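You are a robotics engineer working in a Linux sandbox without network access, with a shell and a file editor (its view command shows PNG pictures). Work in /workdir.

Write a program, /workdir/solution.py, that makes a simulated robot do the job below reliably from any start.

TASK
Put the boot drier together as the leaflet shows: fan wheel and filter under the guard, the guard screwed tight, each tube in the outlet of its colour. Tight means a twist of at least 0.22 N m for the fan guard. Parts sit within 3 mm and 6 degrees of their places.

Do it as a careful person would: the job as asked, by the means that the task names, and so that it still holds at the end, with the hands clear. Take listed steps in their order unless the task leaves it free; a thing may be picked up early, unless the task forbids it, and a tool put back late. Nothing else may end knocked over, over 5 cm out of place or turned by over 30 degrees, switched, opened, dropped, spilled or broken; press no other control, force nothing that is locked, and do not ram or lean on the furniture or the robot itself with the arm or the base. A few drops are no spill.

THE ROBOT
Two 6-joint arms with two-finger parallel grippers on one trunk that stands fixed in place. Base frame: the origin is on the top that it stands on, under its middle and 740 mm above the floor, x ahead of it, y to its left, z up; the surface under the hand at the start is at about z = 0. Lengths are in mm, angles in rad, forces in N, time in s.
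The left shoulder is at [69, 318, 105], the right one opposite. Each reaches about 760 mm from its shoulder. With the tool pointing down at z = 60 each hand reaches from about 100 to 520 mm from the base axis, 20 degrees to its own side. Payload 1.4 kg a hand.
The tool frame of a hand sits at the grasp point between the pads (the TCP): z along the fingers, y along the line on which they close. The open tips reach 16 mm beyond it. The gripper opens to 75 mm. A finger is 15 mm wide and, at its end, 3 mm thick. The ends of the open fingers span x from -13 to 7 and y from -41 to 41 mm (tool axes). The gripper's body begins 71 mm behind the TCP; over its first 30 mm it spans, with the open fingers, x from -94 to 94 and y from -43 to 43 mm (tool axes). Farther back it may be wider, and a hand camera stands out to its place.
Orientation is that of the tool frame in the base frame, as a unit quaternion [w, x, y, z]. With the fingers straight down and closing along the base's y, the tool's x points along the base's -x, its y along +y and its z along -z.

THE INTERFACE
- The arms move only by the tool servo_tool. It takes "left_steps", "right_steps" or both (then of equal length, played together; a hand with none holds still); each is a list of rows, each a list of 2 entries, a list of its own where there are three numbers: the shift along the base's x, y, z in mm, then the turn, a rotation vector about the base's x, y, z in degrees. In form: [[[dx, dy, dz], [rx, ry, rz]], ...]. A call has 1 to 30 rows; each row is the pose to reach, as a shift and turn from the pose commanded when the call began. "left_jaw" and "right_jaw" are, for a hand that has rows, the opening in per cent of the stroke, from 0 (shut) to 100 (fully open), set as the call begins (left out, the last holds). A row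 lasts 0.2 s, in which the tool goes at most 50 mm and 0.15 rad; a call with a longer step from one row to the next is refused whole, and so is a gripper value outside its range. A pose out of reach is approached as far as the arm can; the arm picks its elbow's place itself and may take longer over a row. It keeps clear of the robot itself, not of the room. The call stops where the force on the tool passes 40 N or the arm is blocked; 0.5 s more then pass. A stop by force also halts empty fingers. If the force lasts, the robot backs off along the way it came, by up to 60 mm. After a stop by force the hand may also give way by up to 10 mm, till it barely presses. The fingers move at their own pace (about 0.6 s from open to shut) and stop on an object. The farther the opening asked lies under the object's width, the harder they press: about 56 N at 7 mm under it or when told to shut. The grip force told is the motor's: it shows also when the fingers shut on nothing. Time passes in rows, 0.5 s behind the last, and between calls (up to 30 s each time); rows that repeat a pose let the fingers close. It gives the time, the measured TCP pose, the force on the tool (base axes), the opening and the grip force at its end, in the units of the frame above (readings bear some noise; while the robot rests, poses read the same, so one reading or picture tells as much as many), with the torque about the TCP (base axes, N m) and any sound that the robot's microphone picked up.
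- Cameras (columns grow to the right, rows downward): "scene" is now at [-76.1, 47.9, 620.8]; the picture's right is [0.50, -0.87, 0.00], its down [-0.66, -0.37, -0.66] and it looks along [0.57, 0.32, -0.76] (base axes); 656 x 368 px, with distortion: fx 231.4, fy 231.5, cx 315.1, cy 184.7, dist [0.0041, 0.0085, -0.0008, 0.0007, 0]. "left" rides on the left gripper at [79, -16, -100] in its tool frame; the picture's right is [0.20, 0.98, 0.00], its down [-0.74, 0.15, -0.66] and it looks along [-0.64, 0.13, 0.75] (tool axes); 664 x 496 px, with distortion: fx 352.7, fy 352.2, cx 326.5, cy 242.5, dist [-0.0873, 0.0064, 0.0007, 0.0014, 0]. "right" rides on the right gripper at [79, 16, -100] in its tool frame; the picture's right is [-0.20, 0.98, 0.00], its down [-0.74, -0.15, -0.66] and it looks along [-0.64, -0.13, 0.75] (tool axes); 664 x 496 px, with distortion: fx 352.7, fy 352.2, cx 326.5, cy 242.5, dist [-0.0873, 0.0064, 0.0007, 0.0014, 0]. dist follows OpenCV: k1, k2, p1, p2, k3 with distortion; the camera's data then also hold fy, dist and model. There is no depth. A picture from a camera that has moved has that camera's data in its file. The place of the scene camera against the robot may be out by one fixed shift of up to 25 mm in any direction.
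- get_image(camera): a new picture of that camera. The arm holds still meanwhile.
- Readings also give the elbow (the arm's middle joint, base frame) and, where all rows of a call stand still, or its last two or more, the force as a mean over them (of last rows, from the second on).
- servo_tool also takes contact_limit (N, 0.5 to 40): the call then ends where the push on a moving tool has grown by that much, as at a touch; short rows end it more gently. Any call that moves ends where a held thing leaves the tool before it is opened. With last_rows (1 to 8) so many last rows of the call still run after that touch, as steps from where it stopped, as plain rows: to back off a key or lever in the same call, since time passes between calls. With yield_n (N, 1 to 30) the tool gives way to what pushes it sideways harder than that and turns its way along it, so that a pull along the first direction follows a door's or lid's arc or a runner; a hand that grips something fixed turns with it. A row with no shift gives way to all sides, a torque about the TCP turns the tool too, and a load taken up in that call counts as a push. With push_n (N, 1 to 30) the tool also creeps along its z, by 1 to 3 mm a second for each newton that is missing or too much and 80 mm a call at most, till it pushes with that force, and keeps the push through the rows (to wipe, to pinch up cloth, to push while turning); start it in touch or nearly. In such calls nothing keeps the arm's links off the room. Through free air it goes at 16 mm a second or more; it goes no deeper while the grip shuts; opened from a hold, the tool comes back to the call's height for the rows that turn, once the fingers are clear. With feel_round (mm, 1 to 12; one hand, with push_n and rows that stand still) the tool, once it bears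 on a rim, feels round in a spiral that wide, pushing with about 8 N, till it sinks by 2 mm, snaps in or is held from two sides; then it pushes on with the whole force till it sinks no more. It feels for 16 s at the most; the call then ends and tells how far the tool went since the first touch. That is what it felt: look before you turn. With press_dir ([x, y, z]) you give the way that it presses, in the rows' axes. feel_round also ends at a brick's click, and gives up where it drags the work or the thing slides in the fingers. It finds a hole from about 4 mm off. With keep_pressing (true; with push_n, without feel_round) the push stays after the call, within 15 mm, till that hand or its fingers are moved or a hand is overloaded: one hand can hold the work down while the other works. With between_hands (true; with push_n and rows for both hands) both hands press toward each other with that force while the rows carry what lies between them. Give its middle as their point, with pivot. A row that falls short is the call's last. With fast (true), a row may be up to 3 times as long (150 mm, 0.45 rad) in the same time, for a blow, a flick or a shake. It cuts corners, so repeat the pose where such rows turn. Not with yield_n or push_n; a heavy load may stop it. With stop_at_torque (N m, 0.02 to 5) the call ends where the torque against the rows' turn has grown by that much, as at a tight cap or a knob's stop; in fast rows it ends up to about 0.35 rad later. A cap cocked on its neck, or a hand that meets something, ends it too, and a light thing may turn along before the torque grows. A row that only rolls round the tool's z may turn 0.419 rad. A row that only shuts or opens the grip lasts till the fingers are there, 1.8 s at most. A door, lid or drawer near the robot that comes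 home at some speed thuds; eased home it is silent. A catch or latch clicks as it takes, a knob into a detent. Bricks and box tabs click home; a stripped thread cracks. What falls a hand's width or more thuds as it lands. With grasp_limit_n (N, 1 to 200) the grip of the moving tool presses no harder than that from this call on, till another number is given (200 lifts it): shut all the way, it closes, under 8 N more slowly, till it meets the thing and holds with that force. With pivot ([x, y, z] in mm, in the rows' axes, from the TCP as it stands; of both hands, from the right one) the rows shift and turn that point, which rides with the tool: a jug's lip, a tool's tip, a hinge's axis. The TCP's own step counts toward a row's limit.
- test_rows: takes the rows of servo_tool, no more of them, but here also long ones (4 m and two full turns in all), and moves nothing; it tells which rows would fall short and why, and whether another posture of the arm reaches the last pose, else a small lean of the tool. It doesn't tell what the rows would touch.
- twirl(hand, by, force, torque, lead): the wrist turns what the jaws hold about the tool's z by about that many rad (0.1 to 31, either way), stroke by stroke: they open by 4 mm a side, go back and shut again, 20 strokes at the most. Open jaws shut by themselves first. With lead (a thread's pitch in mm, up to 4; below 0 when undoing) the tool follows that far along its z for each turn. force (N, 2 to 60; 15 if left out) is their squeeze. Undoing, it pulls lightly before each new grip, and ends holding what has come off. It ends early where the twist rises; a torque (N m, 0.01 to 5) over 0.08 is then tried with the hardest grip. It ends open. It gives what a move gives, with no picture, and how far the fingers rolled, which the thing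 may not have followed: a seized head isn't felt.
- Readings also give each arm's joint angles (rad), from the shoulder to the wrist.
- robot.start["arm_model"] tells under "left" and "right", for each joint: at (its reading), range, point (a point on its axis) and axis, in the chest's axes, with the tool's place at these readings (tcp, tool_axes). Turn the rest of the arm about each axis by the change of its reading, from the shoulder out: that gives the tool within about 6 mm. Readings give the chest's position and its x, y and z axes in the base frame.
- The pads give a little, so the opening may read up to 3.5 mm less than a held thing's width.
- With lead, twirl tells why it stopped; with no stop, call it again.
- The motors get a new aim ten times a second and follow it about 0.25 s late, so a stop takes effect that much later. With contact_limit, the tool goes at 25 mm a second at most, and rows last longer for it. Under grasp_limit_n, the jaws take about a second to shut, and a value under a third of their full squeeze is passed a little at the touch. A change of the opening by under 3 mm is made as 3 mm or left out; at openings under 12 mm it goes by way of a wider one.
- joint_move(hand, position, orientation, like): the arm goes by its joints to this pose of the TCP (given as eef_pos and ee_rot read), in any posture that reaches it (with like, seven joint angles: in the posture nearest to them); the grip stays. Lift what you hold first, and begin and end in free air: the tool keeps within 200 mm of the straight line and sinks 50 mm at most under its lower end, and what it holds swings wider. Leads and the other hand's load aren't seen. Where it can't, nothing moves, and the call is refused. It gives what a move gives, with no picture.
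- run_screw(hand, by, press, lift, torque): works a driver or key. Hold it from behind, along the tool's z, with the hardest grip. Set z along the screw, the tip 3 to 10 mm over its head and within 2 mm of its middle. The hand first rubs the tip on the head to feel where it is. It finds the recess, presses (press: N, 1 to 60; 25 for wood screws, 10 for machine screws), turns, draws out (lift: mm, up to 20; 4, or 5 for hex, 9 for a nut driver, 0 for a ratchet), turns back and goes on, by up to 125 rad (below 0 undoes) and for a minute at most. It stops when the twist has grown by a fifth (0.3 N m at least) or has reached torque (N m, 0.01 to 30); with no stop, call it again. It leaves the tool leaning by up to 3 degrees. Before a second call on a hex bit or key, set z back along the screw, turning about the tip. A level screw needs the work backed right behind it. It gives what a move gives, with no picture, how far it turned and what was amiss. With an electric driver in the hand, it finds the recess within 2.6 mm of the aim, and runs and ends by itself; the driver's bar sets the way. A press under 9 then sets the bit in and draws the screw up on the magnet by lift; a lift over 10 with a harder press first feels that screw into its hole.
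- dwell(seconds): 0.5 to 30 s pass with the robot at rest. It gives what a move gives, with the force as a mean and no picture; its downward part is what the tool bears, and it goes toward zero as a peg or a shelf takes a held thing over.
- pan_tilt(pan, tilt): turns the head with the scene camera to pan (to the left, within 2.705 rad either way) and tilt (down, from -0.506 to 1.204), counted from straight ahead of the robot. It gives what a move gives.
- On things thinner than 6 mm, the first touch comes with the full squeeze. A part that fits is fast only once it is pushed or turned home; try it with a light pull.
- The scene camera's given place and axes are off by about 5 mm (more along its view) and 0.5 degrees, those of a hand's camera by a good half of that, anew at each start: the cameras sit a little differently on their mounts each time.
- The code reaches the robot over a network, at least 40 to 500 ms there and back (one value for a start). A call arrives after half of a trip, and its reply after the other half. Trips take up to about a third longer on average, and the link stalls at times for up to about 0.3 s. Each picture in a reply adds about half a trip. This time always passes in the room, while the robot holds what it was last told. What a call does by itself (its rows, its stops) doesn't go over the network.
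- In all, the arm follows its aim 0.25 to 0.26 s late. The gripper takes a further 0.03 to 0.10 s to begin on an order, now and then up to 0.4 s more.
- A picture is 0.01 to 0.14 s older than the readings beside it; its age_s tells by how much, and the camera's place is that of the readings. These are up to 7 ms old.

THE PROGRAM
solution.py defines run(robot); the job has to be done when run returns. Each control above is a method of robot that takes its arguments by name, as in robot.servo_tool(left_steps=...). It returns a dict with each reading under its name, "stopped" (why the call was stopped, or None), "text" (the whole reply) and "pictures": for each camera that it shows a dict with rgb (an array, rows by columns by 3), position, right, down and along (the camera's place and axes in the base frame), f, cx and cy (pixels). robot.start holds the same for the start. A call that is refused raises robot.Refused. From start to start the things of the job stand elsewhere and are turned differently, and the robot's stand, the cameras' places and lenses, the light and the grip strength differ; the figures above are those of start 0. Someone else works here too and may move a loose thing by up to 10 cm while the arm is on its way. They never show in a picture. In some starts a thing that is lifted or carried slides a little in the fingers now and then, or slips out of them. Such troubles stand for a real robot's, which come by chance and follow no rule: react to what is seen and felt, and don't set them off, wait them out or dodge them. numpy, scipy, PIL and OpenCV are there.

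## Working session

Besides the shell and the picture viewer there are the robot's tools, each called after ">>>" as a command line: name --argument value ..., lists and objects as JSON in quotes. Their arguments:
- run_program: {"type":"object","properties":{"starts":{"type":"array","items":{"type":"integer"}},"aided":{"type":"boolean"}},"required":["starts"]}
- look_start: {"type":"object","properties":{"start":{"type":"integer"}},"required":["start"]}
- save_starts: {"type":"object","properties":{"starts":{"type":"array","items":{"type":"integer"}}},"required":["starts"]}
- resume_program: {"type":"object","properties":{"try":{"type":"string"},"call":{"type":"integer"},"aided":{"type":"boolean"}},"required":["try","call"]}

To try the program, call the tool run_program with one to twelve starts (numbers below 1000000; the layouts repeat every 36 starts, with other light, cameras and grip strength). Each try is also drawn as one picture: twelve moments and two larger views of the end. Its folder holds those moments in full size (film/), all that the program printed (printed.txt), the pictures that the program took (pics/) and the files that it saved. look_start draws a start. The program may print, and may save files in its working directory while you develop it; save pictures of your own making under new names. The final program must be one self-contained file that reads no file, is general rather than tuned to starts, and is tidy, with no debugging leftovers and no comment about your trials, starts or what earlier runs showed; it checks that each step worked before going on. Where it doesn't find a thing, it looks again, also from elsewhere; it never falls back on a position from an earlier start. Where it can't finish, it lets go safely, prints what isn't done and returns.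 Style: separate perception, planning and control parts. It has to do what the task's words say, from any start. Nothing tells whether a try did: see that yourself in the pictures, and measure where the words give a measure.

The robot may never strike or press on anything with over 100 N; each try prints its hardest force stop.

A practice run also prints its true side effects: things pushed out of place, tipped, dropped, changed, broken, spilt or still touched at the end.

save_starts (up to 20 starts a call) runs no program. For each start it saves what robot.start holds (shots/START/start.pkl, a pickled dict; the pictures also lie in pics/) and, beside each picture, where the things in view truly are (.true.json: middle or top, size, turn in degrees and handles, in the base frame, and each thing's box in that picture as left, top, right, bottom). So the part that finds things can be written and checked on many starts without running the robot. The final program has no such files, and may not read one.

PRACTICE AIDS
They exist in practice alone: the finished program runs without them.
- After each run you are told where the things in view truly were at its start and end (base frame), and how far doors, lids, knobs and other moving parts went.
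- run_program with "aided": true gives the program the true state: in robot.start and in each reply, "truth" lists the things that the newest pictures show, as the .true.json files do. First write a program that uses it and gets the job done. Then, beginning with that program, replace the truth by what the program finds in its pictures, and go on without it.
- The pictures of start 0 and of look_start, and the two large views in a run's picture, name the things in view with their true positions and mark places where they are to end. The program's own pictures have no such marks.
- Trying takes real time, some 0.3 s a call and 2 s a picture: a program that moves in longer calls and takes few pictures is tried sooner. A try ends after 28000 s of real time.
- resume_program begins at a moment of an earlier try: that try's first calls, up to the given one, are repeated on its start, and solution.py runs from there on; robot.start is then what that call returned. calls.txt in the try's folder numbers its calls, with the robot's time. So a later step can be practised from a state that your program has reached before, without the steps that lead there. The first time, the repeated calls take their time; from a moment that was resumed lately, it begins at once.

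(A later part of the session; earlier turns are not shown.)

```bash
cd /workdir; python3 -c "
import pickle,cv2,numpy as np
ims=[cv2.resize(pickle.load(open(f'shots/{s}/start.pkl','rb'))['pictures']['scene']['rgb'],None,fx=1.5,fy=1.5,interpolation=cv2.INTER_CUBIC) for s in (21,34,12,27)]
cv2.imwrite('pics/a.png',np.vstack([np.hstack(ims[:2]),np.hstack(ims[2:])])[...,::-1])
"
```

```text
(no output)
```

View /workdir/pics/a.png

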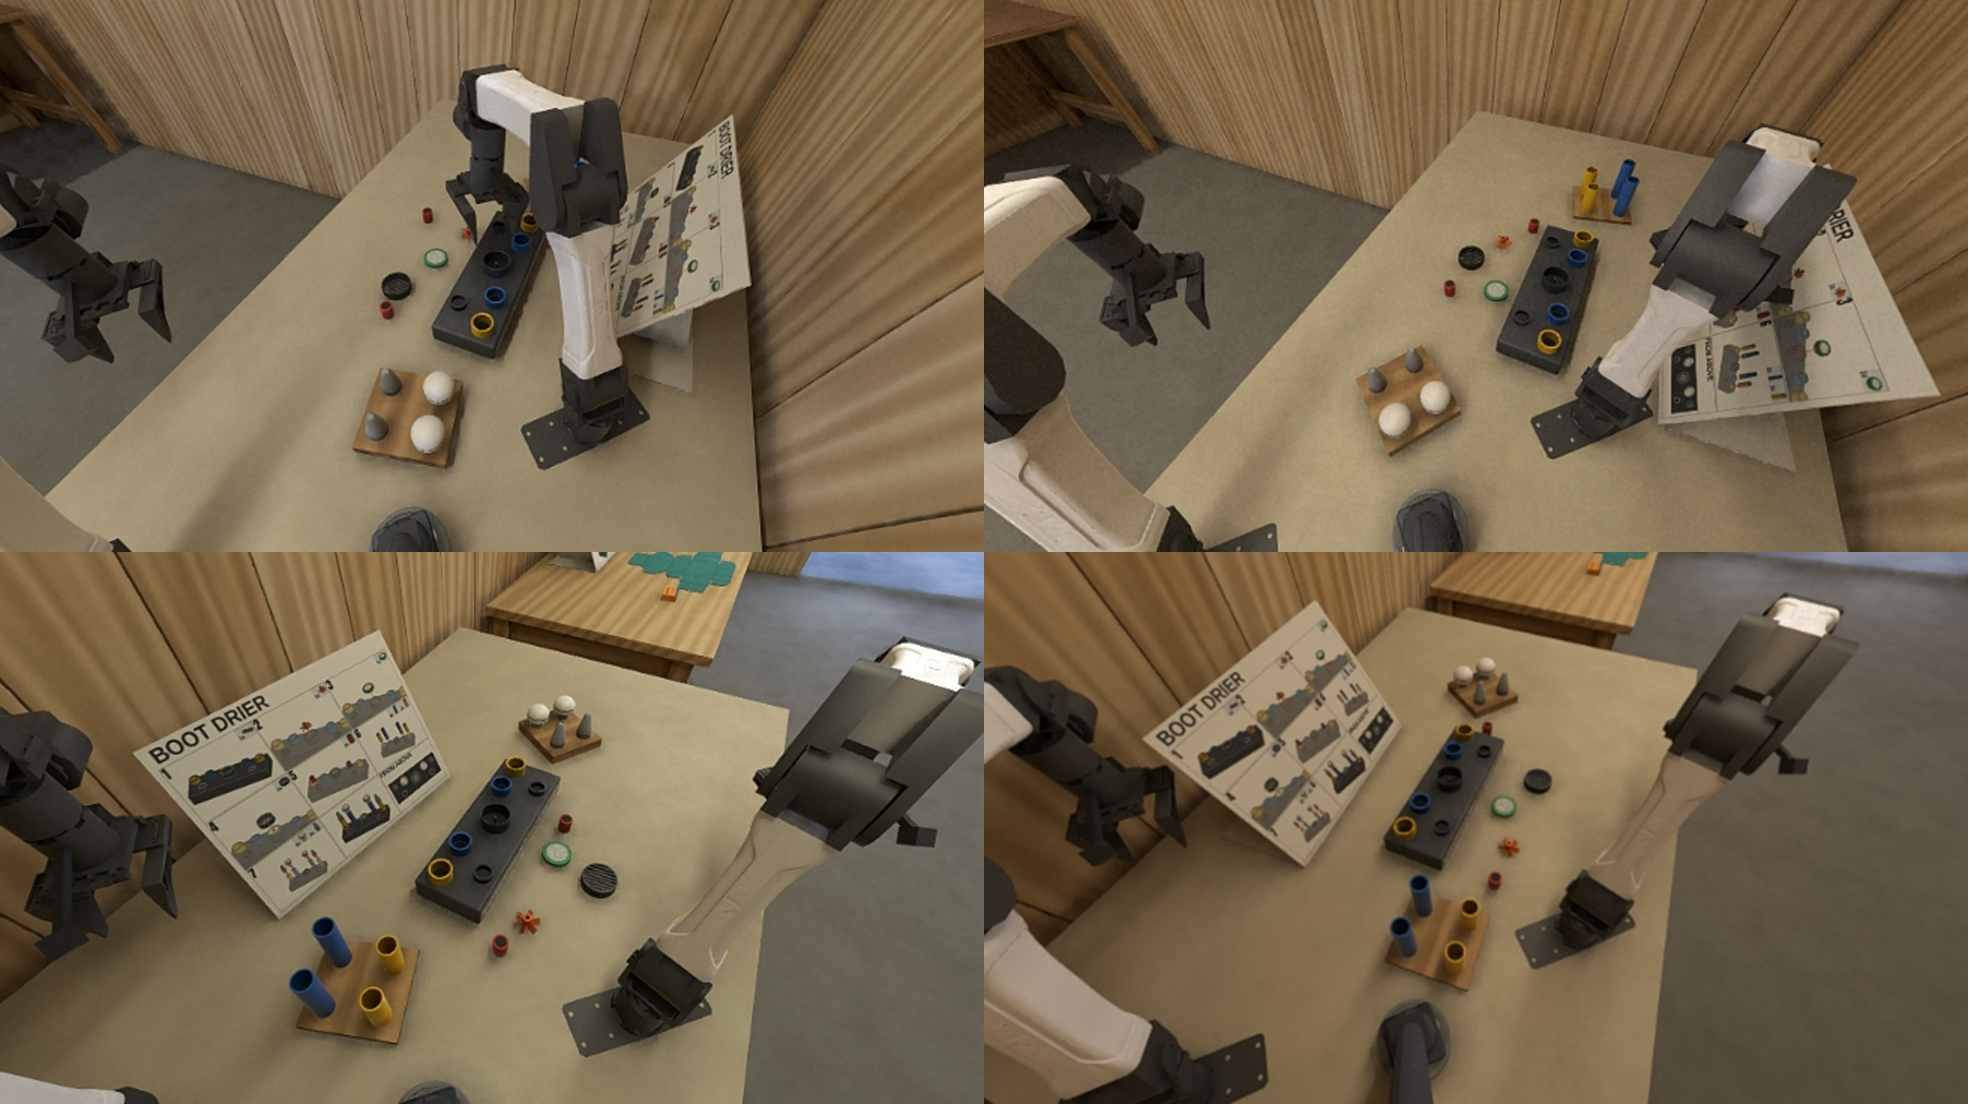

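```bash
cd /workdir; cat > solution.py <<'E'
import numpy as np, pickle, os, sys, time
from scipy.spatial.transform import Rotation as Rot
def q2R(q): return Rot.from_quat([q[1],q[2],q[3],q[0]]).as_matrix()
DOWN=np.array([[-1.,0,0],[0,1,0],[0,0,-1]])
def ori(yaw,tilt=0): return Rot.from_euler('ZY',[yaw,-tilt],degrees=True).as_matrix()@DOWN
LOG=[]
class Arm:
    def __init__(s,robot,h):
        s.r=robot;s.h=h;s.last=robot.start
        s.p=np.array(s.last[h+'_eef_pos']);s.R=q2R(s.last[h+'_ee_rot'])
    def go(s,p,R,step=30,**kw):
        d=np.array(p,float)-s.p; rv=Rot.from_matrix(R@s.R.T).as_rotvec()
        n=int(max(1,np.ceil(np.linalg.norm(d)/step),np.ceil(np.linalg.norm(rv)/0.12)))
        rows=[[list(d*(i+1)/n),list(np.degrees(rv)*(i+1)/n)] for i in range(n)]
        rows+=[rows[-1]]
        s.last=s.r.servo_tool(**{s.h+'_steps':rows},**kw)
        s.p=np.array(p,float);s.R=R
        e=np.array(s.last[s.h+'_eef_pos'])-s.p
        er=np.degrees(Rot.from_matrix(q2R(s.last[s.h+'_ee_rot'])@R.T).as_rotvec())
        print('go',np.round(p),'err',e.round(1),er.round(2),s.last[s.h+'_contact_force'],s.last['stopped'],list(s.last['pictures']))
        LOG.append(('go',s.p,s.R,s.last))
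    def pic(s,cam=None):
        r=s.r.get_image(camera=cam or s.h);LOG.append(('pic',s.p,s.R,r));return r
def run(robot):
    print(list(robot.start.keys()))
    a=Arm(robot,'right')
    a.go([398,-297,200],ori(0))
    print(a.last['text']);print(list(a.last.keys()))
    r=a.pic();print(r['text']);print(list(r.keys()))
    for p,y,t in [([430,-130,170],45,35),([400,-40,170],45,35),([510,-150,170],45,35),([400,-50,130],45,25),([510,-160,130],45,25),([403,-134,110],25,0),([330,-60,110],25,0),([290,-245,70],0,0),([357,-294,70],0,0),([234,-161,70],30,0)]:
        a.go(p,ori(y,t));r=a.pic()
    print(r.get('truth'))
    a.go([234,-161,170],ori(30))
    a.go([215,60,150],ori(60));a.pic();a.pic('scene')
    print(robot.test_rows(right_steps=[[[400,-400,0],[0,0,-60]]])['text'])
    pickle.dump(LOG,open('log.pkl','wb'))
E
```

```text
(no output)
```

>>> run_program --starts '[4]' --aided true

```text
start 4: the program ran to its end; ended at 26 s after 27 calls; force stops 1, the hardest at 40 N; side effects: none; picture: runs/004_start4/film.png
truly, at the start (base frame, mm): fan wheel middle [234.0, -161.0, 10.0], turned -55.0 degrees; air filter middle [284.0, -245.0, 6.0], turned -67.0 degrees; charcoal pot middle [156.0, -149.0, 15.0], turned -27.0 degrees; charcoal pot middle [310.0, -362.0, 15.0], turned -11.0 degrees; glove tube middle [162.0, 68.0, 45.0], turned -42.0 degrees; glove nozzle middle [633.0, -332.0, 42.0], turned -61.0 degrees; boot tube middle [215.0, 128.0, 60.0], turned -42.0 degrees; boot nozzle middle [704.0, -294.0, 37.0], turned -61.0 degrees; boot tube middle [267.0, 81.0, 60.0], turned -42.0 degrees; boot nozzle middle [737.0, -355.0, 37.0], turned -61.0 degrees; glove tube middle [214.0, 22.0, 45.0], turned -42.0 degrees; glove nozzle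 middle [667.0, -393.0, 42.0], turned -61.0 degrees; fan guard middle [357.0, -294.0, 10.0], turned -50.0 degrees; blower base middle [403.0, -134.0, 35.0], turned -45.0 degrees; tube board middle [215.0, 75.0, 11.0], turned -42.0 degrees; nozzle holder middle [685.0, -344.0, 11.0], turned -61.0 degrees
truly, at the end (base frame, mm): fan wheel middle [234.0, -161.0, 10.0], turned -55.0 degrees; air filter middle [284.0, -245.0, 6.0], turned -67.0 degrees; charcoal pot middle [156.0, -149.0, 15.0], turned -27.0 degrees; glove tube middle [162.0, 68.0, 45.0], turned -42.0 degrees; boot tube middle [215.0, 128.0, 60.0], turned -42.0 degrees; boot tube middle [267.0, 81.0, 60.0], turned -42.0 degrees; boot nozzle middle [737.0, -355.0, 37.0], turned -61.0 degrees; glove tube middle [214.0, 22.0, 45.0], turned -42.0 degrees; fan guard middle [357.0, -294.0, 10.0], turned -50.0 degrees; tube board middle [215.0, 75.0, 11.0], turned -42.0 degrees; blower base middle [389.0, -156.0, 35.0], turned -49.0 degrees; leaflet middle [557.0, 82.0, 133.0], turned -55.0 degrees
ize': [43.0, 42.0, 20.0], 'yaw': -55.0, 'tilt': 0, 'foot_top_z': [0.0, 20.0]}, {'name': 'air filter', 'centre': [284.0, -245.0, 6.0], 'size': [52.0, 52.0, 12.0], 'yaw': -67.0, 'tilt': 0, 'foot_top_z': [0.0, 12.0]}, {'name': 'charcoal pot', 'centre': [156.0, -149.0, 15.0], 'size': [24.0, 24.0, 30.0], 'yaw': -27.0, 'tilt': 0, 'foot_top_z': [0.0, 30.0]}, {'name': 'charcoal pot', 'centre': [310.0, -362.0, 15.0], 'size': [24.0, 24.0, 30.0], 'yaw': -11.0, 'tilt': 0, 'foot_top_z': [0.0, 30.0]}, {'name': 'glove tube', 'centre': [162.0, 68.0, 45.0], 'size': [30.0, 29.0, 70.0], 'yaw': -42.0, 'tilt': 0, 'foot_top_z': [10.0, 80.0]}, {'name': 'glove nozzle', 'centre': [633.0, -332.0, 42.0], 'size': [32.0, 32.0, 71.0], 'yaw':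 -61.0, 'tilt': 0, 'foot_top_z': [6.0, 77.0]}, {'name': 'boot tube', 'centre': [215.0, 128.0, 60.0], 'size': [30.0, 29.0, 100.0], 'yaw': -42.0, 'tilt': 0, 'foot_top_z': [10.0, 110.0]}, {'name': 'boot nozzle', 'centre': [704.0, -294.0, 37.0], 'size': [48.0, 48.0, 62.0], 'yaw': -61.0, 'tilt': 0, 'foot_top_z': [6.0, 68.0]}, {'name': 'boot tube', 'centre': [267.0, 81.0, 60.0], 'size': [30.0, 29.0, 100.0], 'yaw': -42.0, 'tilt': 0, 'foot_top_z': [10.0, 110.0]}, {'name': 'boot nozzle', 'centre': [737.0, -355.0, 37.0], 'size': [48.0, 48.0, 62.0], 'yaw': -61.0, 'tilt': 0, 'foot_top_z': [6.0, 68.0]}, {'name': 'glove tube', 'centre': [214.0, 22.0, 45.0], 'size': [30.0, 29.0, 70.0], 'yaw': -42.0, 'tilt': 0, 'foot_top_z': [10.0, 80.0]}, {'name': 'glove nozzle', 'centre': [667.0, -393.0, 42.0], 'size': [32.0, 32.0, 71.0], 'yaw': -61.0, 'tilt': 0, 'foot_top_z': [6.0, 77.0]}, {'name': 'fan guard', 'centre': [357.0, -294.0, 10.0], 'size': [60.0, 57.0, 19.0], 'yaw': -50.0, 'tilt': 0, 'foot_top_z': [0.0, 19.0]}, {'name': 'blower base', 'centre': [389.0, -156.0, 35.0], 'size': [340.0, 120.0, 70.0], 'yaw': -49.0, 'tilt': 0, 'foot_top_z': [0.0, 70.0]}, {'name': 'tube board', 'centre': [215.0, 75.0, 11.0], 'size': [130.0, 140.0, 21.0], 'yaw': -42.0, 'tilt': 0, 'foot_top_z': [0.0, 21.0]}, {'name': 'nozzle holder', 'centre': [685.0, -344.0, 11.0], 'size': [130.0, 140.0, 22.0], 'yaw': -61.0, 'tilt': 0, 'foot_top_z': [0.0, 22.0]}]
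go [ 234 -161  170] err [ 99.6 -65.6 -41.3] [ -3.75 -14.46  -2.67] [0.8, 0.4, -0.6] None []
go [215  60 150] err [101.4 -65.1 -38.1] [  5.22 -14.1   -2.62] [0.4, -1.3, -0.4] None []
right hand would fall short: row 1 (row 1: joint 4 at its end (1 is at the shoulder); short by 246.0 mm and 0.454 rad; no clear posture reaches the last pose from here)
```

```bash
cd /workdir; ls runs/004_start4 runs/004_start4/*/ | head -80; cut -c1-400 runs/004_start4/printed.txt; cut -c1-200 runs/004_start4/calls.txt | head -30
```

```text
runs/004_start4:
calls.txt
film
film.png
log.pkl
pics
printed.txt
solution.py

runs/004_start4/film/:
00_0s.png
01_5s.png
02_5s.png
03_12s.png
04_12s.png
05_18s.png
06_18s.png
07_23s.png
08_23s.png
09_26s.png
10_26s.png
11_26s.png

runs/004_start4/pics/:
000_left.json
000_left.png
000_right.json
000_right.png
000_scene.json
000_scene.png
002_right.json
002_right.png
004_right.json
004_right.png
007_right.json
007_right.png
009_right.json
009_right.png
011_right.json
011_right.png
014_right.json
014_right.png
016_right.json
016_right.png
018_right.json
018_right.png
021_right.json
021_right.png
023_right.json
023_right.png
025_right.json
025_right.png
029_right.json
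029_right.png
030_scene.json
030_scene.png
['stopped', 'text', 't', 'left_eef_pos', 'left_ee_rot', 'left_contact_force', 'left_torque', 'left_width', 'left_grip_force', 'left_joint angles', 'left_elbow', 'right_eef_pos', 'right_ee_rot', 'right_contact_force', 'right_torque', 'right_width', 'right_grip_force', 'right_joint angles', 'right_elbow', 'chest position', 'chest axes', 'head pan, tilt', 'truth', 'pictures', 'arm_model']
go [ 398 -297  200] err [  0.9   0.3 -53.9] [0.34 0.92 0.11] [-0.8, 0.5, -0.4] None []
t: 1.0
left_eef_pos: [305.8, 297.0, 122.4]
left_ee_rot: [-0.009, 0.001, 1.0, -0.002]
left_contact_force: [-0.3, -0.5, -0.7]
left_torque: [-0.01, -0.02, -0.01]
left_width: 75.1
left_grip_force: 0.1
left_joint angles: [0.009, 0.082, 0.0, 1.754, 1.323, 1.567, 0.007]
left_elbow: [101.8, 300.1, 368.1]
right_eef_pos: [398.9, -296.7, 146.1]
right_ee_rot: [-0.008, -0.001, 1.0, 0.003]
right_contact_force: [-0.8, 0.5, -0.4]
right_torque: [0.02, -0.04, -0.01]
right_width: 75.1
right_grip_force: 0.1
right_joint angles: [0.007, 0.464, 0.0, 1.171, 1.522, 1.566, 0.005]
right_elbow: [197.8, -299.0, 341.0]
right hand out of reach, approached as far as the arm can: row 2 (row 2: joint 4 at its end (1 is at the shoulder); short by 26.0 mm and 0.0 rad)
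right joints allow a turn about the tool's z of: [2.094, -2.094]
chest position: [0.0, -0.1, 104.8]
chest axes: [[1.0, 0.0, 0.0], [0.0, 1.0, 0.0], [0.0, 0.0, 1.0]]
head pan, tilt: [-0.321, 0.977]
['stopped', 'text', 't', 'left_eef_pos', 'left_ee_rot', 'left_contact_force', 'left_torque', 'left_width', 'left_grip_force', 'left_joint angles', 'left_elbow', 'right_eef_pos', 'right_ee_rot', 'right_contact_force', 'right_torque', 'right_width', 'right_grip_force', 'right_joint angles', 'right_elbow', 'right hand out of reach, approached as far as the arm can', "right joints allow a turn about t
taken
['stopped', 'text', 'taken', 'truth', 'pictures']
go [ 430 -130  170] err [  0.4  -0.1 -54.8] [-0.89  0.97 -0.54] [-1.3, -0.6, -0.9] None []
go [400 -40 170] err [ -0.9  -0.3 -53.6] [-0.62  1.01  0.18] [-0.7, -0.4, -1.1] None []
go [ 510 -150  170] err [ -1.5   2.2 -50.4] [-0.78  0.43 -0.16] [-1.8, -0.7, -0.3] None []
go [400 -50 130] err [  1.3   3.3 -51.8] [-0.34  0.71  0.32] [0.6, 0.1, 0.4] None []
go [ 510 -160  130] err [ -0.4   2.7 -53.7] [-0.69  0.46  0.07] [-2.6, -0.5, -1.0] None []
go [ 403 -134  110] err [ 52.3 -13.1 -41.8] [ -0.65 -10.84  -0.64] [6.7, -6.0, 2.8] None []
go [330 -60 110] err [108.8 -66.1 -35.6] [ -5.39 -16.64  -2.56] [1.5, -0.5, 0.2] stopped in row 5 (right hand): the force on the tool passed its limit at 40 N (the readings are from after the stop); the commanded pose is now the measured one []
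go [ 290 -245   70] err [139.9   8.2   3.9] [  6.92 -22.61  -0.46] [-0.7, 14.4, 16.5] None []
go [ 357 -294   70] err [80.6 49.3  7.8] [13.69 -9.78 -0.58] [-10.1, 20.7, 19.5] None []
go [ 234 -161   70] err [172.  -57.4   3.9] [  0.4  -32.01  -7.01] [8.0, -3.1, 11.3] None []
[{'name': 'fan wheel', 'centre': [234.0, -161.0, 10.0], 'size': [43.0, 42.0, 20.0], 'yaw': -55.0, 'tilt': 0, 'foot_top_z': [0.0, 20.0]}, {'name': 'air filter', 'centre': [284.0, -245.0, 6.0], 'size': [52.0, 52.0, 12.0], 'yaw': -67.0, 'tilt': 0, 'foot_top_z': [0.0, 12.0]}, {'name': 'charcoal pot', 'centre': [156.0, -149.0, 15.0], 'size': [24.0, 24.0, 30.0], 'yaw': -27.0, 'tilt': 0, 'foot_top_z': [0
go [ 234 -161  170] err [ 99.6 -65.6 -41.3] [ -3.75 -14.46  -2.67] [0.8, 0.4, -0.6] None []
go [215  60 150] err [101.4 -65.1 -38.1] [  5.22 -14.1   -2.62] [0.4, -1.3, -0.4] None []
right hand would fall short: row 1 (row 1: joint 4 at its end (1 is at the shoulder); short by 246.0 mm and 0.454 rad; no clear posture reaches the last pose from here)
1 1.0 s servo_tool
2 1.1 s get_image
3 3.7 s servo_tool
4 3.8 s get_image
5 5.4 s servo_tool
6 5.5 s get_image
7 7.5 s servo_tool
8 7.6 s get_image
9 9.7 s servo_tool
10 9.7 s get_image
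11 11.8 s servo_tool
12 11.8 s get_image
13 13.7 s servo_tool
14 13.7 s get_image
15 15.2 s servo_tool
16 15.3 s get_image
17 17.5 s servo_tool
18 17.6 s get_image
19 19.0 s servo_tool
20 19.1 s get_image
21 21.3 s servo_tool
22 21.4 s get_image
23 23.1 s servo_tool
24 25.4 s servo_tool
25 25.5 s get_image
26 25.6 s get_image
27 25.8 s test_rows
```

View /workdir/runs/004_start4/film.png

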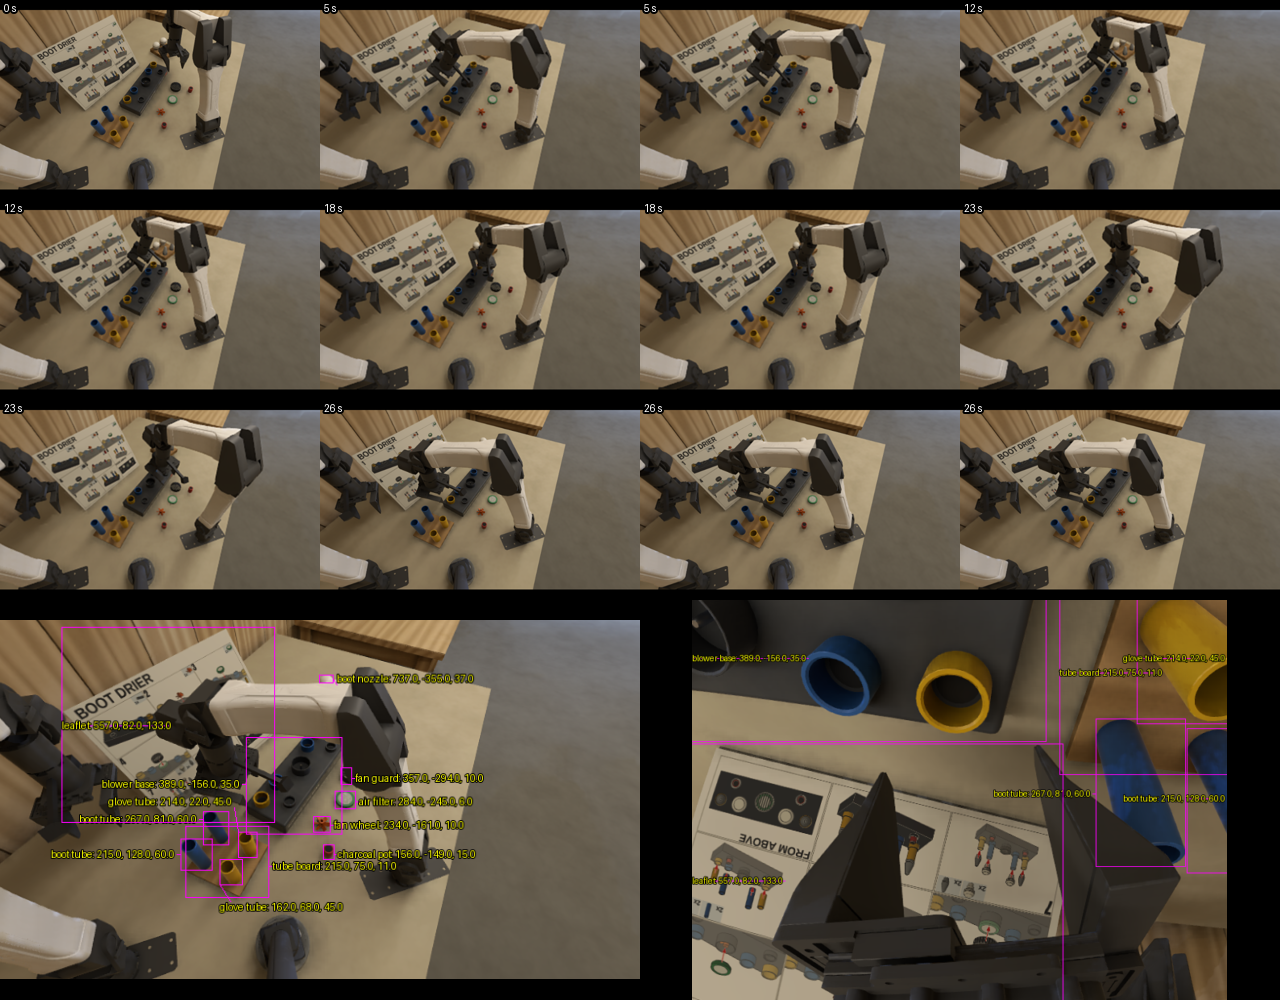

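```bash
cd /workdir; cat > mont.py <<'E'
import sys,cv2,numpy as np
# mont.py out cols scale rot180 files...
out,cols,sc,rot=sys.argv[1],int(sys.argv[2]),float(sys.argv[3]),int(sys.argv[4])
ims=[]
for f in sys.argv[5:]:
    im=cv2.imread(f)
    if rot and im.shape[0]>400: im=im[::-1,::-1]
    c=np.zeros((496,664,3),np.uint8); c[:min(496,im.shape[0]),:min(664,im.shape[1])]=im[:496,:664]
    c=cv2.resize(c,None,fx=sc,fy=sc,interpolation=cv2.INTER_CUBIC if sc>1 else cv2.INTER_AREA)
    cv2.putText(c,f.split('/')[-1][:-4],(4,14),0,0.5,(0,255,0),1)
    ims.append(c)
while len(ims)%cols: ims.append(ims[0]*0)
cv2.imwrite(out,np.vstack([np.hstack(ims[i:i+cols]) for i in range(0,len(ims),cols)]))
E
P=runs/004_start4/pics; python3 mont.py pics/a.png 2 1.4 1 $P/004_right.png $P/007_right.png $P/009_right.png $P/029_right.png
```

```text
(no output)
```

View /workdir/pics/a.png

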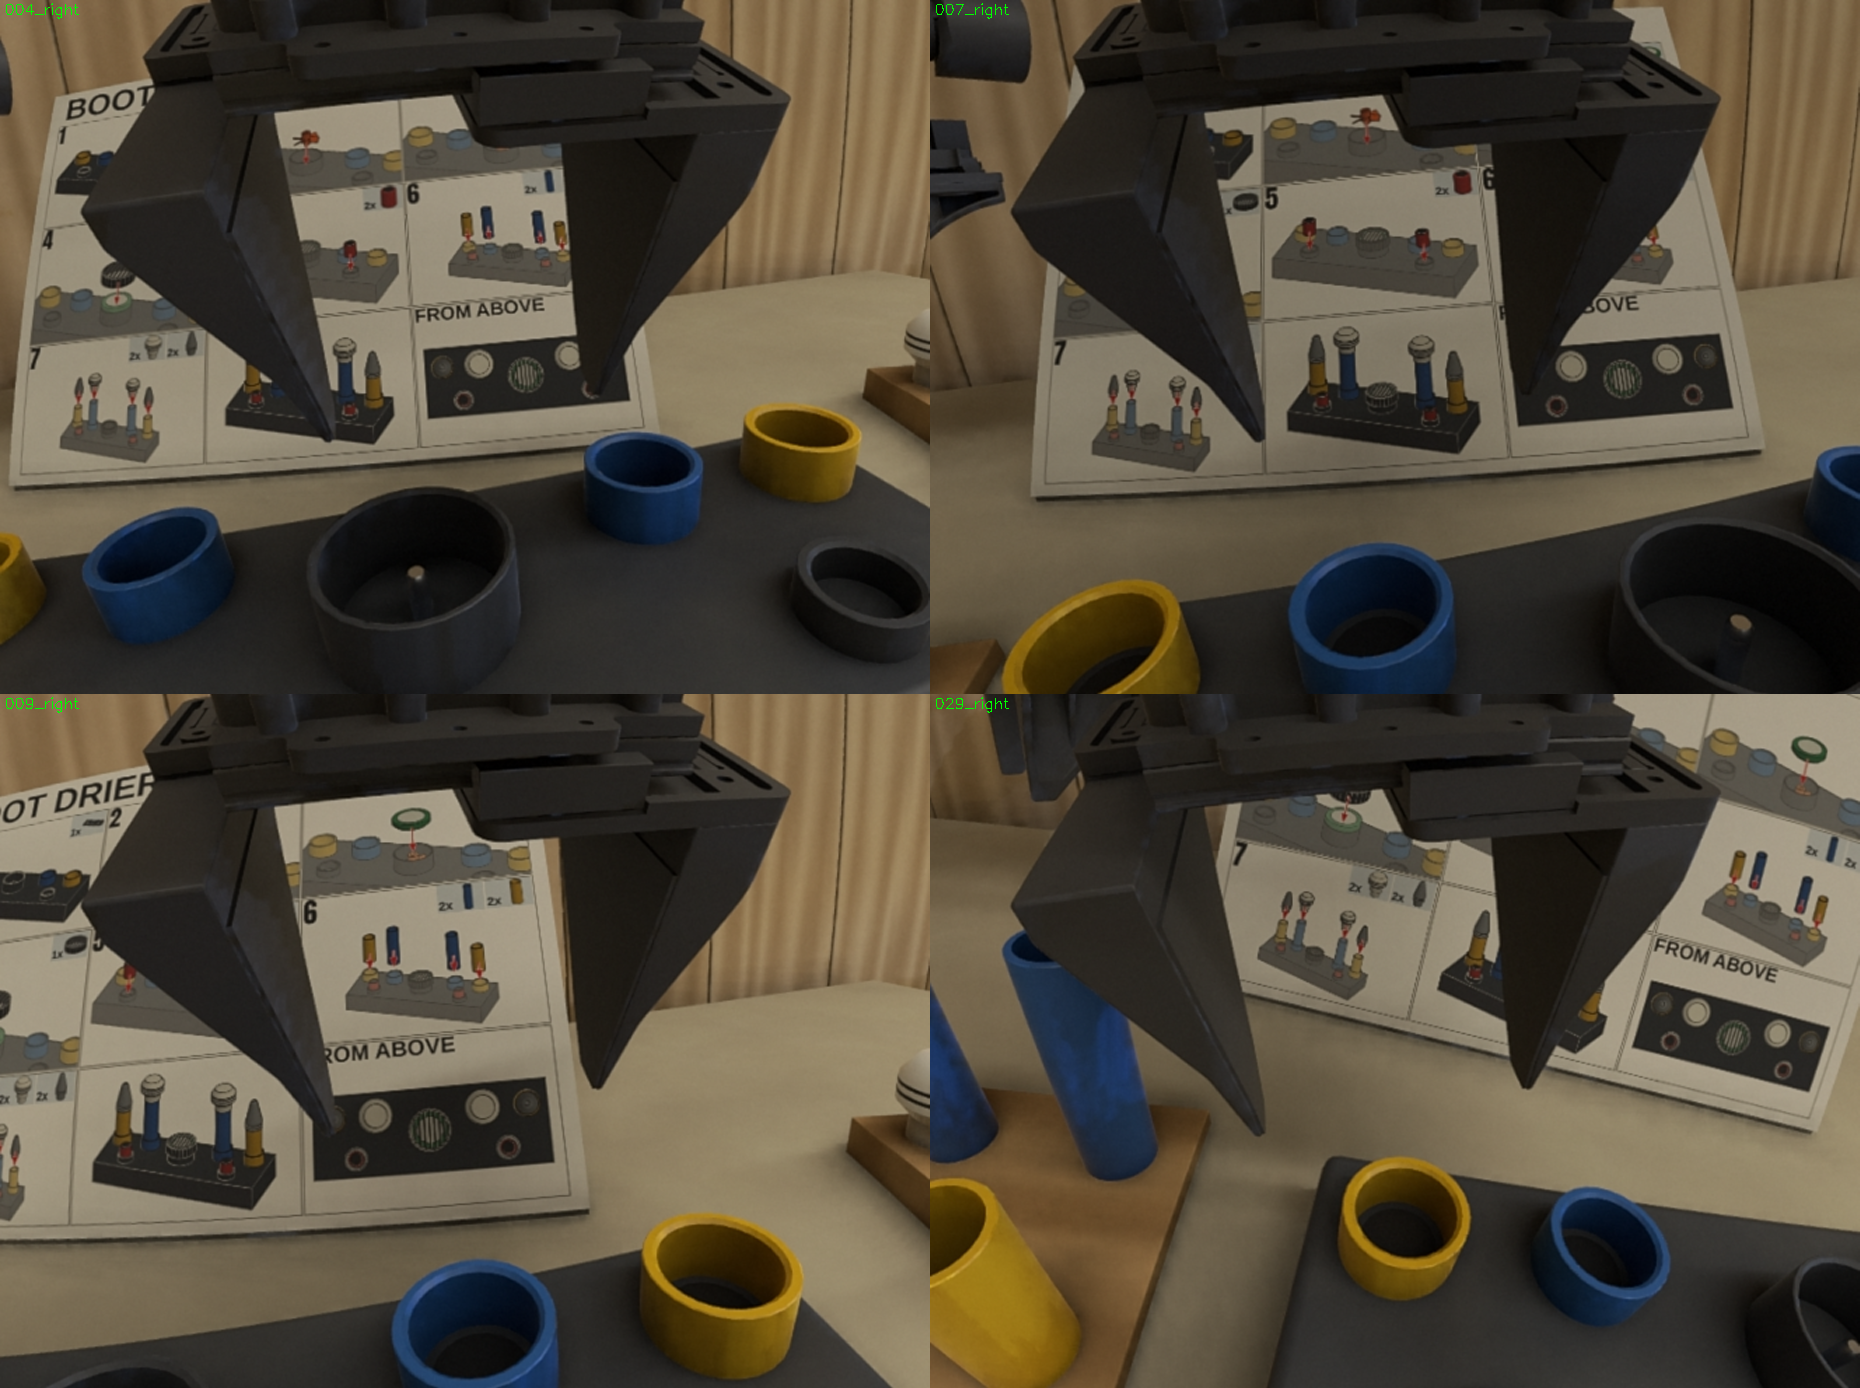

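```bash
mkdir -p /workdir/src /workdir/dev; cd /workdir; cat > dev/kin.py <<'E'
import numpy as np, pickle, time
from scipy.spatial.transform import Rotation as Rot
def q2R(q): return Rot.from_quat([q[1],q[2],q[3],q[0]]).as_matrix()
def R2q(R):
    q=Rot.from_matrix(R).as_quat(); return [q[3],q[0],q[1],q[2]]
def rx(a): c,s=np.cos(a),np.sin(a); return np.array([[1,0,0],[0,c,-s],[0,s,c]])
def ry(a): c,s=np.cos(a),np.sin(a); return np.array([[c,0,s],[0,1,0],[-s,0,c]])
def rz(a): c,s=np.cos(a),np.sin(a); return np.array([[c,-s,0],[s,c,0],[0,0,1]])
def pose(R=np.eye(3),p=(0,0,0)):
    T=np.eye(4);T[:3,:3]=R;T[:3,3]=p;return T
def inv(T): return pose(T[:3,:3].T,-T[:3,:3].T@T[:3,3])
def rv(R): return Rot.from_matrix(R).as_rotvec()
def ex(v): return Rot.from_rotvec(v).as_matrix()
D=np.radians
def ori(yaw,tilt=0,roll=0): return rz(D(yaw))@ry(np.pi-D(tilt))@rz(D(roll))
SG={'left':-1,'right':1}
LO=np.array([-2.5,-1.53589,0.03491,-1.53589,-1.53589,-2.05949]);HI=np.array([2.5,2.05949,3.05433,1.53589,1.53589,2.05949])
def canon(h,j):
    s=SG[h];return np.array([s*j[0],j[1],j[3],j[4],s*(j[5]-np.pi/2),s*j[6]])
def uncanon(h,q):
    s=SG[h];return [s*q[0],q[1],0,q[2],q[3],s*q[4]+np.pi/2,s*q[5]]
def frames(h,q):
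    F=[pose(rz(q[0]),(60,-300*SG[h],105))]
    for R,p in ((ry(q[1]),(20,0,0)),(ry(q[2]),(0,0,264)),(ry(q[3]),(-60,0,245)),(rx(q[4]),(0,0,74)),(rz(q[5]),(0,0,0)),(np.eye(3),(44,0,166.3))):
        F.append(F[-1]@pose(R,p))
    return F
def fk(h,q): return frames(h,q)[-1]
def ik(h,T):
    R=T[:3,:3];w=T[:3,3]-R@[44,0,166.3]-[60,-300*SG[h],105]
    t=np.arctan2(w[1],w[0]);M=rz(-t)@R
    a=np.arcsin(-M[1,2]);phi=np.arctan2(M[0,2],M[2,2]);b=np.arctan2(M[1,0],M[1,1])
    phi=(phi+1.2)%(2*np.pi)-1.2
    r=np.hypot(w[0],w[1])-20-74*np.sin(phi);z=w[2]-74*np.cos(phi)
    L1,L2=264,np.hypot(60,245);c=(r*r+z*z-L1*L1-L2*L2)/(2*L1*L2)
    if abs(c)>1: return None
    e=np.arccos(c);q1=np.arctan2(r,z)-np.arctan2(L2*np.sin(e),L1+L2*c);q2=e+np.arctan2(60,245)
    return np.array([t,q1,q2,phi-q1-q2,a,b])
def ok(q,m=0.03): return q is not None and np.all(q>LO+m) and np.all(q<HI-m) and q[2]>0.45
E
cat > dev/reach.py <<'E'
from kin import *
import json
for s in range(36):
    d=pickle.load(open(f'../shots/{s}/start.pkl','rb'))
    if s<2:
      for h in SG:
        m=d['arm_model'][h];q=canon(h,m['at']);T=fk(h,q)
        print((T[:3,3]-m['tcp']-[0,0,105]).round(2),np.abs(T[:3,:3].T-m['tool_axes']).max().round(4),np.abs(ik(h,T)-q).max().round(6))
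    T={}
    for c in ['scene','left','right']:
        for t in json.load(open(f'../shots/{s}/pics/000_{c}.true.json'))['things']: T[(t['name'],tuple(t['centre']))]=t
    out=[]
    for (n,c),t in sorted(T.items()):
        if n in('leaflet','tube board','nozzle holder','blower base'): continue
        z=t['foot_top_z'][1]-(20 if 'tube' in n else 28 if 'nozzle' in n else 5)
        best=(999,'-',0)
        for h in SG:
            dd=np.array(c[:2])-[60,-300*SG[h]];y=np.degrees(np.arctan2(dd[1],dd[0]))
            for tilt in range(0,91,5):
                if ok(ik(h,pose(ori(y,tilt),(c[0],c[1],z+25)))): best=min(best,(tilt,h[0],int(np.linalg.norm(dd))));break
            else: best=min(best,(100+int(np.linalg.norm(dd)),h[0],int(np.linalg.norm(dd))))
        if best[0]>0: out.append(f"{''.join(w[0] for w in n.split())}:{best[1]}{best[2]}/{best[0]}")
    print(s,len([1 for n,c in T if 'tube' in n[2:] or 'nozzle' in n[2:]]),' '.join(out))
E
cd dev; python3 reach.py
```

```text
[ 0.07  0.02 -0.02] 0.0001 0.0
[-0.01 -0.   -0.01] 0.0001 0.0
0 8 bt:l596/40 bt:l629/50 gt:l526/25 gt:l563/30
[ 0.    0.02 -0.03] 0.0001 0.0
[-0.   -0.02 -0.06] 0.0001 0.0
1 8 bt:l561/35 bt:l621/45 gt:l524/25 gt:l589/35
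2 8 bt:l611/45 bt:l653/55 gt:l547/25 gt:l593/35
3 8 bt:l593/40 bt:l645/50 cp:l465/5 gt:l541/25 gt:l598/40
4 8 bn:r644/45 bn:r679/55 gn:r573/30 gn:r614/40
5 8 bt:l621/45 bt:l657/55 gt:l552/30 gt:l592/35
6 7 bn:r626/45 bn:r694/60 cp:r520/20 gn:r607/40
7 8 bn:r561/30 bn:r631/45 gn:r560/30 gn:r630/45
8 8 bt:l691/65 bt:l725/70 cp:l456/5 gt:l620/45 gt:l658/50
9 8 bt:l578/35 bt:l621/45 gt:l514/20 gt:l563/30
10 7 bt:l691/65 gt:l586/35 gt:l624/45
11 8 bt:l669/55 bt:l725/70 cp:l531/20 gt:l622/45 gt:l682/60
12 8 bn:r621/40 bn:r649/50 gn:r547/25 gn:r578/35
13 8 bt:l685/60 bt:l751/80 cp:l517/20 gt:l659/50 gt:l728/70
14 8 bt:l579/35 bt:l648/50 gt:l579/35 gt:l649/50
15 8 bt:l533/30 bt:l598/40 cp:l463/5 gt:l509/20 gt:l578/35
16 8 bt:l518/25 bt:l587/40 gt:l533/25 gt:l601/40
17 8 bt:l567/35 bt:l636/50 gt:l581/35 gt:l649/50
18 7 bt:l602/40 gt:l496/15 gt:l546/25
19 8 bt:l524/25 bt:l587/40 gt:l494/15 gt:l560/30
20 8 bt:l611/45 bt:l661/55 cp:l471/5 gt:l556/30 gt:l611/40
21 6 bt:r541/30 bt:r611/45 cp:r556/25 fw:r468/5
22 8 bt:l663/55 bt:l729/75 gt:l639/45 gt:l707/65
23 8 bt:l612/45 bt:l656/55 gt:l551/30 gt:l600/40
24 7 bt:l649/55 bt:l713/70 cp:l449/5 gt:l619/45
25 8 bn:r646/50 bn:r699/60 gn:r594/35 gn:r650/50
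26 8 bt:l643/50 bt:l691/65 gt:l584/35 gt:l637/45
27 8 bn:r672/55 bn:r694/60 cp:r497/15 gn:r595/35 gn:r620/40
28 8 bt:l575/35 bt:l645/50 gt:l578/35 gt:l649/50
29 8 bt:l628/50 bt:l678/60 gt:l573/35 gt:l628/45
30 8 bn:r576/30 bn:r605/40 gn:r502/15 gn:r535/25
31 8 bt:l594/40 bt:l633/50 gt:l527/25 gt:l570/35
32 8 bn:r505/15 bn:r575/30 gn:r520/20 gn:r587/35
33 8 bt:l544/30 bt:l600/40 gt:l498/15 gt:l559/30
34 8 bt:r537/30 bt:r606/45 cp:r454/5 gt:r530/25 gt:r601/40
35 8 bt:l581/40 bt:l645/50 cp:l542/25 gt:l552/30 gt:l619/45
```

```bash
cd /workdir; cat > dev/mot.py <<'E'
LOG=[]
class Arm:
    def __init__(s,robot,h):
        s.r=robot;s.h=h;s.last=robot.start
        s.q=canon(h,s.last[h+'_joint angles'])
    def sync(s):
        T=fk(s.h,s.q)
        s.last=s.r.joint_move(hand=s.h,position=list(T[:3,3]),orientation=R2q(T[:3,:3]),like=uncanon(s.h,s.q))
        s.rep('sync')
    def rep(s,w):
        q=canon(s.h,s.last[s.h+'_joint angles'])
        print(w,s.h[0],'t',s.last['t'],fk(s.h,s.q)[:3,3].round(),'dp',(np.array(s.last[s.h+'_eef_pos'])-fk(s.h,s.q)[:3,3]).round(1),'dq',np.round((q-s.q)*1000).astype(int),s.last[s.h+'_contact_force'],s.last['stopped'] or '',[k for k in s.last if 'reach' in k])
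        LOG.append((w,s.h,s.q.copy(),s.last))
    def go(s,p,R,**kw):
        q=ik(s.h,pose(R,p))
        if not ok(q): print('unreachable',p);return False
        s.goq(q,**kw);return True
    def goq(s,q,hold=1,**kw):
        T0=fk(s.h,s.q)
        for n in range(1,60):
            Ts=[fk(s.h,s.q+(q-s.q)*i/n) for i in range(n+1)]
            if all(np.linalg.norm(a[:3,3]-b[:3,3])<35 and np.linalg.norm(rv(a[:3,:3].T@b[:3,:3]))<0.14 for a,b in zip(Ts,Ts[1:])): break
        if n>27:
            s.goq((q+s.q)/2,**kw);return s.goq(q)
        rows=[[list(T[:3,3]-T0[:3,3]),list(np.degrees(rv(T[:3,:3]@T0[:3,:3].T)))] for T in Ts[1:]]
        rows+=[rows[-1]]*hold
        s.last=s.r.servo_tool(**{s.h+'_steps':rows},**kw)
        s.q=q.copy();s.rep('go')
        if s.last['stopped']: raise SystemError
    def pic(s,cam=None):
        r=s.r.get_image(camera=cam or s.h);LOG.append(('pic',s.h,s.last,r));return r
E
cat > dev/e2.py <<'E'
def run(robot):
  try:
    a=Arm(robot,'right');a.sync();print(a.last['text'])
    rng=np.random.default_rng(1)
    B=pose(rz(D(-45)),(403,-134,0))
    def yaw(p): return np.degrees(np.arctan2(p[1]+300,p[0]-60))
    a.go([400,-200,170],ori(15,25))
    n=0
    while n<26:
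        p=(B@[rng.uniform(-130,130),rng.uniform(-50,10),rng.uniform(120,190),1])[:3]
        t=rng.uniform(0,45)*(n%2)
        R=ori(yaw(p)+(rng.uniform(-40,40) if n%2 else rng.uniform(-100,100)),t)
        if not ok(ik('right',pose(R,p))): continue
        a.go(p,R);a.pic();n+=1
    for p,z in (((234,-161),50),((284,-245),45),((357,-294),50),((310,-362),60)):
        y=yaw(p)
        a.go([*p,120],ori(y))
        for dz,t,dy in ((0,0,0),(0,-25,0),(25,30,0),(20,0,-50)):
            if a.go([*p,z+dz],ori(y+dy,t)): a.pic()
        a.go([*p,120],ori(y))
    a.go([500,-340,150],ori(-5,35));a.pic()
    a.go([580,-340,110],ori(-5,45));a.pic()
    a.go([600,-340,115],ori(-5,60));a.pic()
    a.go([660,-340,135],ori(-5,60));a.pic()
    a.go([500,-340,170],ori(-5,35))
    a.go([300,-150,190],ori(35,25))
    a.go([190,-10,150],ori(65,20));a.pic()
    a.go([210,50,160],ori(65,20));a.pic()
    a.go([180,-30,140],ori(65,45));a.pic()
  finally:
    pickle.dump(LOG,open('log.pkl','wb'))
E
cat dev/kin.py dev/mot.py dev/e2.py > solution.py
```

```text
(no output)
```

>>> run_program --starts '[4]'

```text
start 4: the program ran to its end; ended at 138 s after 108 calls; force stops 0; side effects: none; picture: runs/005_start4/film.png
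truly, at the start (base frame, mm): fan wheel middle [234.0, -161.0, 10.0], turned -55.0 degrees; air filter middle [284.0, -245.0, 6.0], turned -67.0 degrees; charcoal pot middle [156.0, -149.0, 15.0], turned -27.0 degrees; charcoal pot middle [310.0, -362.0, 15.0], turned -11.0 degrees; glove tube middle [162.0, 68.0, 45.0], turned -42.0 degrees; glove nozzle middle [633.0, -332.0, 42.0], turned -61.0 degrees; boot tube middle [215.0, 128.0, 60.0], turned -42.0 degrees; boot nozzle middle [704.0, -294.0, 37.0], turned -61.0 degrees; boot tube middle [267.0, 81.0, 60.0], turned -42.0 degrees; boot nozzle middle [737.0, -355.0, 37.0], turned -61.0 degrees; glove tube middle [214.0, 22.0, 45.0], turned -42.0 degrees; glove nozzle middle [667.0, -393.0, 42.0], turned -61.0 degrees; fan guard middle [357.0, -294.0, 10.0], turned -50.0 degrees; blower base middle [403.0, -134.0, 35.0], turned -45.0 degrees; tube board middle [215.0, 75.0, 11.0], turned -42.0 degrees; nozzle holder middle [685.0, -344.0, 11.0], turned -61.0 degrees
truly, at the end (base frame, mm): fan wheel middle [234.0, -161.0, 10.0], turned -55.0 degrees; charcoal pot middle [156.0, -149.0, 15.0], turned -27.0 degrees; glove tube middle [162.0, 68.0, 45.0], turned -42.0 degrees; glove nozzle middle [633.0, -332.0, 42.0], turned -61.0 degrees; boot tube middle [215.0, 128.0, 60.0], turned -42.0 degrees; boot nozzle middle [704.0, -294.0, 37.0], turned -61.0 degrees; boot tube middle [267.0, 81.0, 60.0], turned -42.0 degrees; boot nozzle middle [737.0, -355.0, 37.0], turned -61.0 degrees; glove tube middle [214.0, 22.0, 45.0], turned -42.0 degrees; glove nozzle middle [667.0, -393.0, 42.0], turned -61.0 degrees; tube board middle [215.0, 75.0, 11.0], turned -42.0 degrees; blower base middle [403.0, -134.0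, 35.0], turned -45.0 degrees; leaflet middle [557.0, 82.0, 133.0], turned -55.0 degrees
  2] [-1.0, -0.2, -0.2]  []
go r t 91.9 [ 284. -245.   45.] dp [0.9 0.7 3.1] dq [  5  -2 -11  10   7   3] [-0.5, 0.3, 0.5]  []
go r t 93.6 [ 284. -245.   45.] dp [0.6 0.7 1.2] dq [ 3 -2 -5  2  2  2] [2.4, 0.8, 0.2]  []
go r t 95.9 [ 284. -245.   70.] dp [0.6 0.3 0.4] dq [ 2 11 -8  5  2  5] [0.3, 0.0, 1.7]  []
go r t 98.4 [ 284. -245.   65.] dp [-0.5  0.5 -0.1] dq [ 4 -3  3 -2  3 -1] [-2.1, 0.9, -0.3]  []
go r t 100.8 [ 284. -245.  120.] dp [ 0.6 -0.3 -0.7] dq [-4 -3  4 -6 -2  3] [-1.1, -0.3, -0.3]  []
go r t 102.1 [ 357. -294.  120.] dp [-0.1  0.4  0.8] dq [ 4 -6  2 -2  3 -2] [-1.9, 0.8, -1.1]  []
go r t 103.5 [ 357. -294.   50.] dp [ 0.5 -0.7  1.6] dq [ 1 -4 -2  1  3 -3] [0.0, 1.0, 0.5]  []
unreachable [357, -294, 50]
go r t 105.2 [ 357. -294.   75.] dp [ 0.1 -0.3 -0.5] dq [-3  8 -7  5 -2  5] [-2.6, 1.0, -1.5]  []
go r t 107.8 [ 357. -294.   70.] dp [ 0.4  1.  -0.1] dq [ 4  0  0 -2  3  1] [-0.7, 0.9, 0.3]  []
go r t 110.1 [ 357. -294.  120.] dp [ 0.6 -1.6  0.4] dq [-4  1 -3  1  0  0] [-1.4, 0.1, -0.4]  []
go r t 111.5 [ 310. -362.  120.] dp [0.4 0.  0. ] dq [  4  10 -10   9   5  -2] [2.5, 0.6, 1.3]  []
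go r t 112.6 [ 310. -362.   60.] dp [ 1.9 -0.1  1.1] dq [ 4  3 -9  2  5  0] [0.8, -0.9, 1.3]  []
go r t 114.3 [ 310. -362.   60.] dp [-0.1  0.4 -0.1] dq [ 4 -7  7 -7  3  2] [-1.1, 0.6, 0.0]  []
go r t 116.7 [ 310. -362.   85.] dp [ 0.6 -0.7  0.4] dq [-3  8 -8  5 -4 -3] [0.9, -0.2, 0.3]  []
go r t 119.2 [ 310. -362.   80.] dp [-0.8  0.6 -0.3] dq [ 2 -7  8 -5  2 -3] [-0.8, -0.1, 0.1]  []
go r t 121.5 [ 310. -362.  120.] dp [ 1.1 -0.6 -1. ] dq [-3  3  1 -6 -4  0] [1.6, -0.1, 0.6]  []
go r t 123.5 [ 500. -340.  150.] dp [-2.5  0.   0.7] dq [ -2 -10   8   1  -3   1] [-3.4, -0.6, -1.3]  []
go r t 125.0 [ 580. -340.  110.] dp [ 0.2 -2.3  2.6] dq [-5  1 -9  9 -6 -4] [-1.4, 0.2, -0.1]  []
go r t 126.3 [ 600. -340.  115.] dp [ 0.6 -2.  -2.3] dq [-5  7 -4  2 -5 -2] [2.3, 0.3, 0.8]  []
go r t 127.6 [ 660. -340.  135.] dp [-1.3  0.2  3.3] dq [  0 -11  10  -7  -1  -4] [-2.4, 0.1, -0.4]  []
go r t 129.7 [ 500. -340.  170.] dp [ 1.   2.2 -1.9] dq [  7  -1  12 -15   7   3] [2.3, 1.4, 1.5]  []
go r t 132.5 [ 300. -150.  190.] dp [2.9 1.4 0.4] dq [ 0  8 -8 -6  4  9] [0.7, 1.1, 0.8]  []
go r t 134.5 [190. -10. 150.] dp [-1.9 -0.9  2.6] dq [  2 -10   0   4  -2   4] [0.2, -0.1, -0.7]  []
go r t 135.8 [210.  50. 160.] dp [-0.9  0.1  0.4] dq [  2  -9  12 -10  -1   4] [0.2, -1.6, -1.1]  []
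go r t 137.5 [180. -30. 140.] dp [ 1.1  0.8 -0. ] dq [-3  8 -7  3  1  5] [0.2, 2.3, 0.9]  []
```

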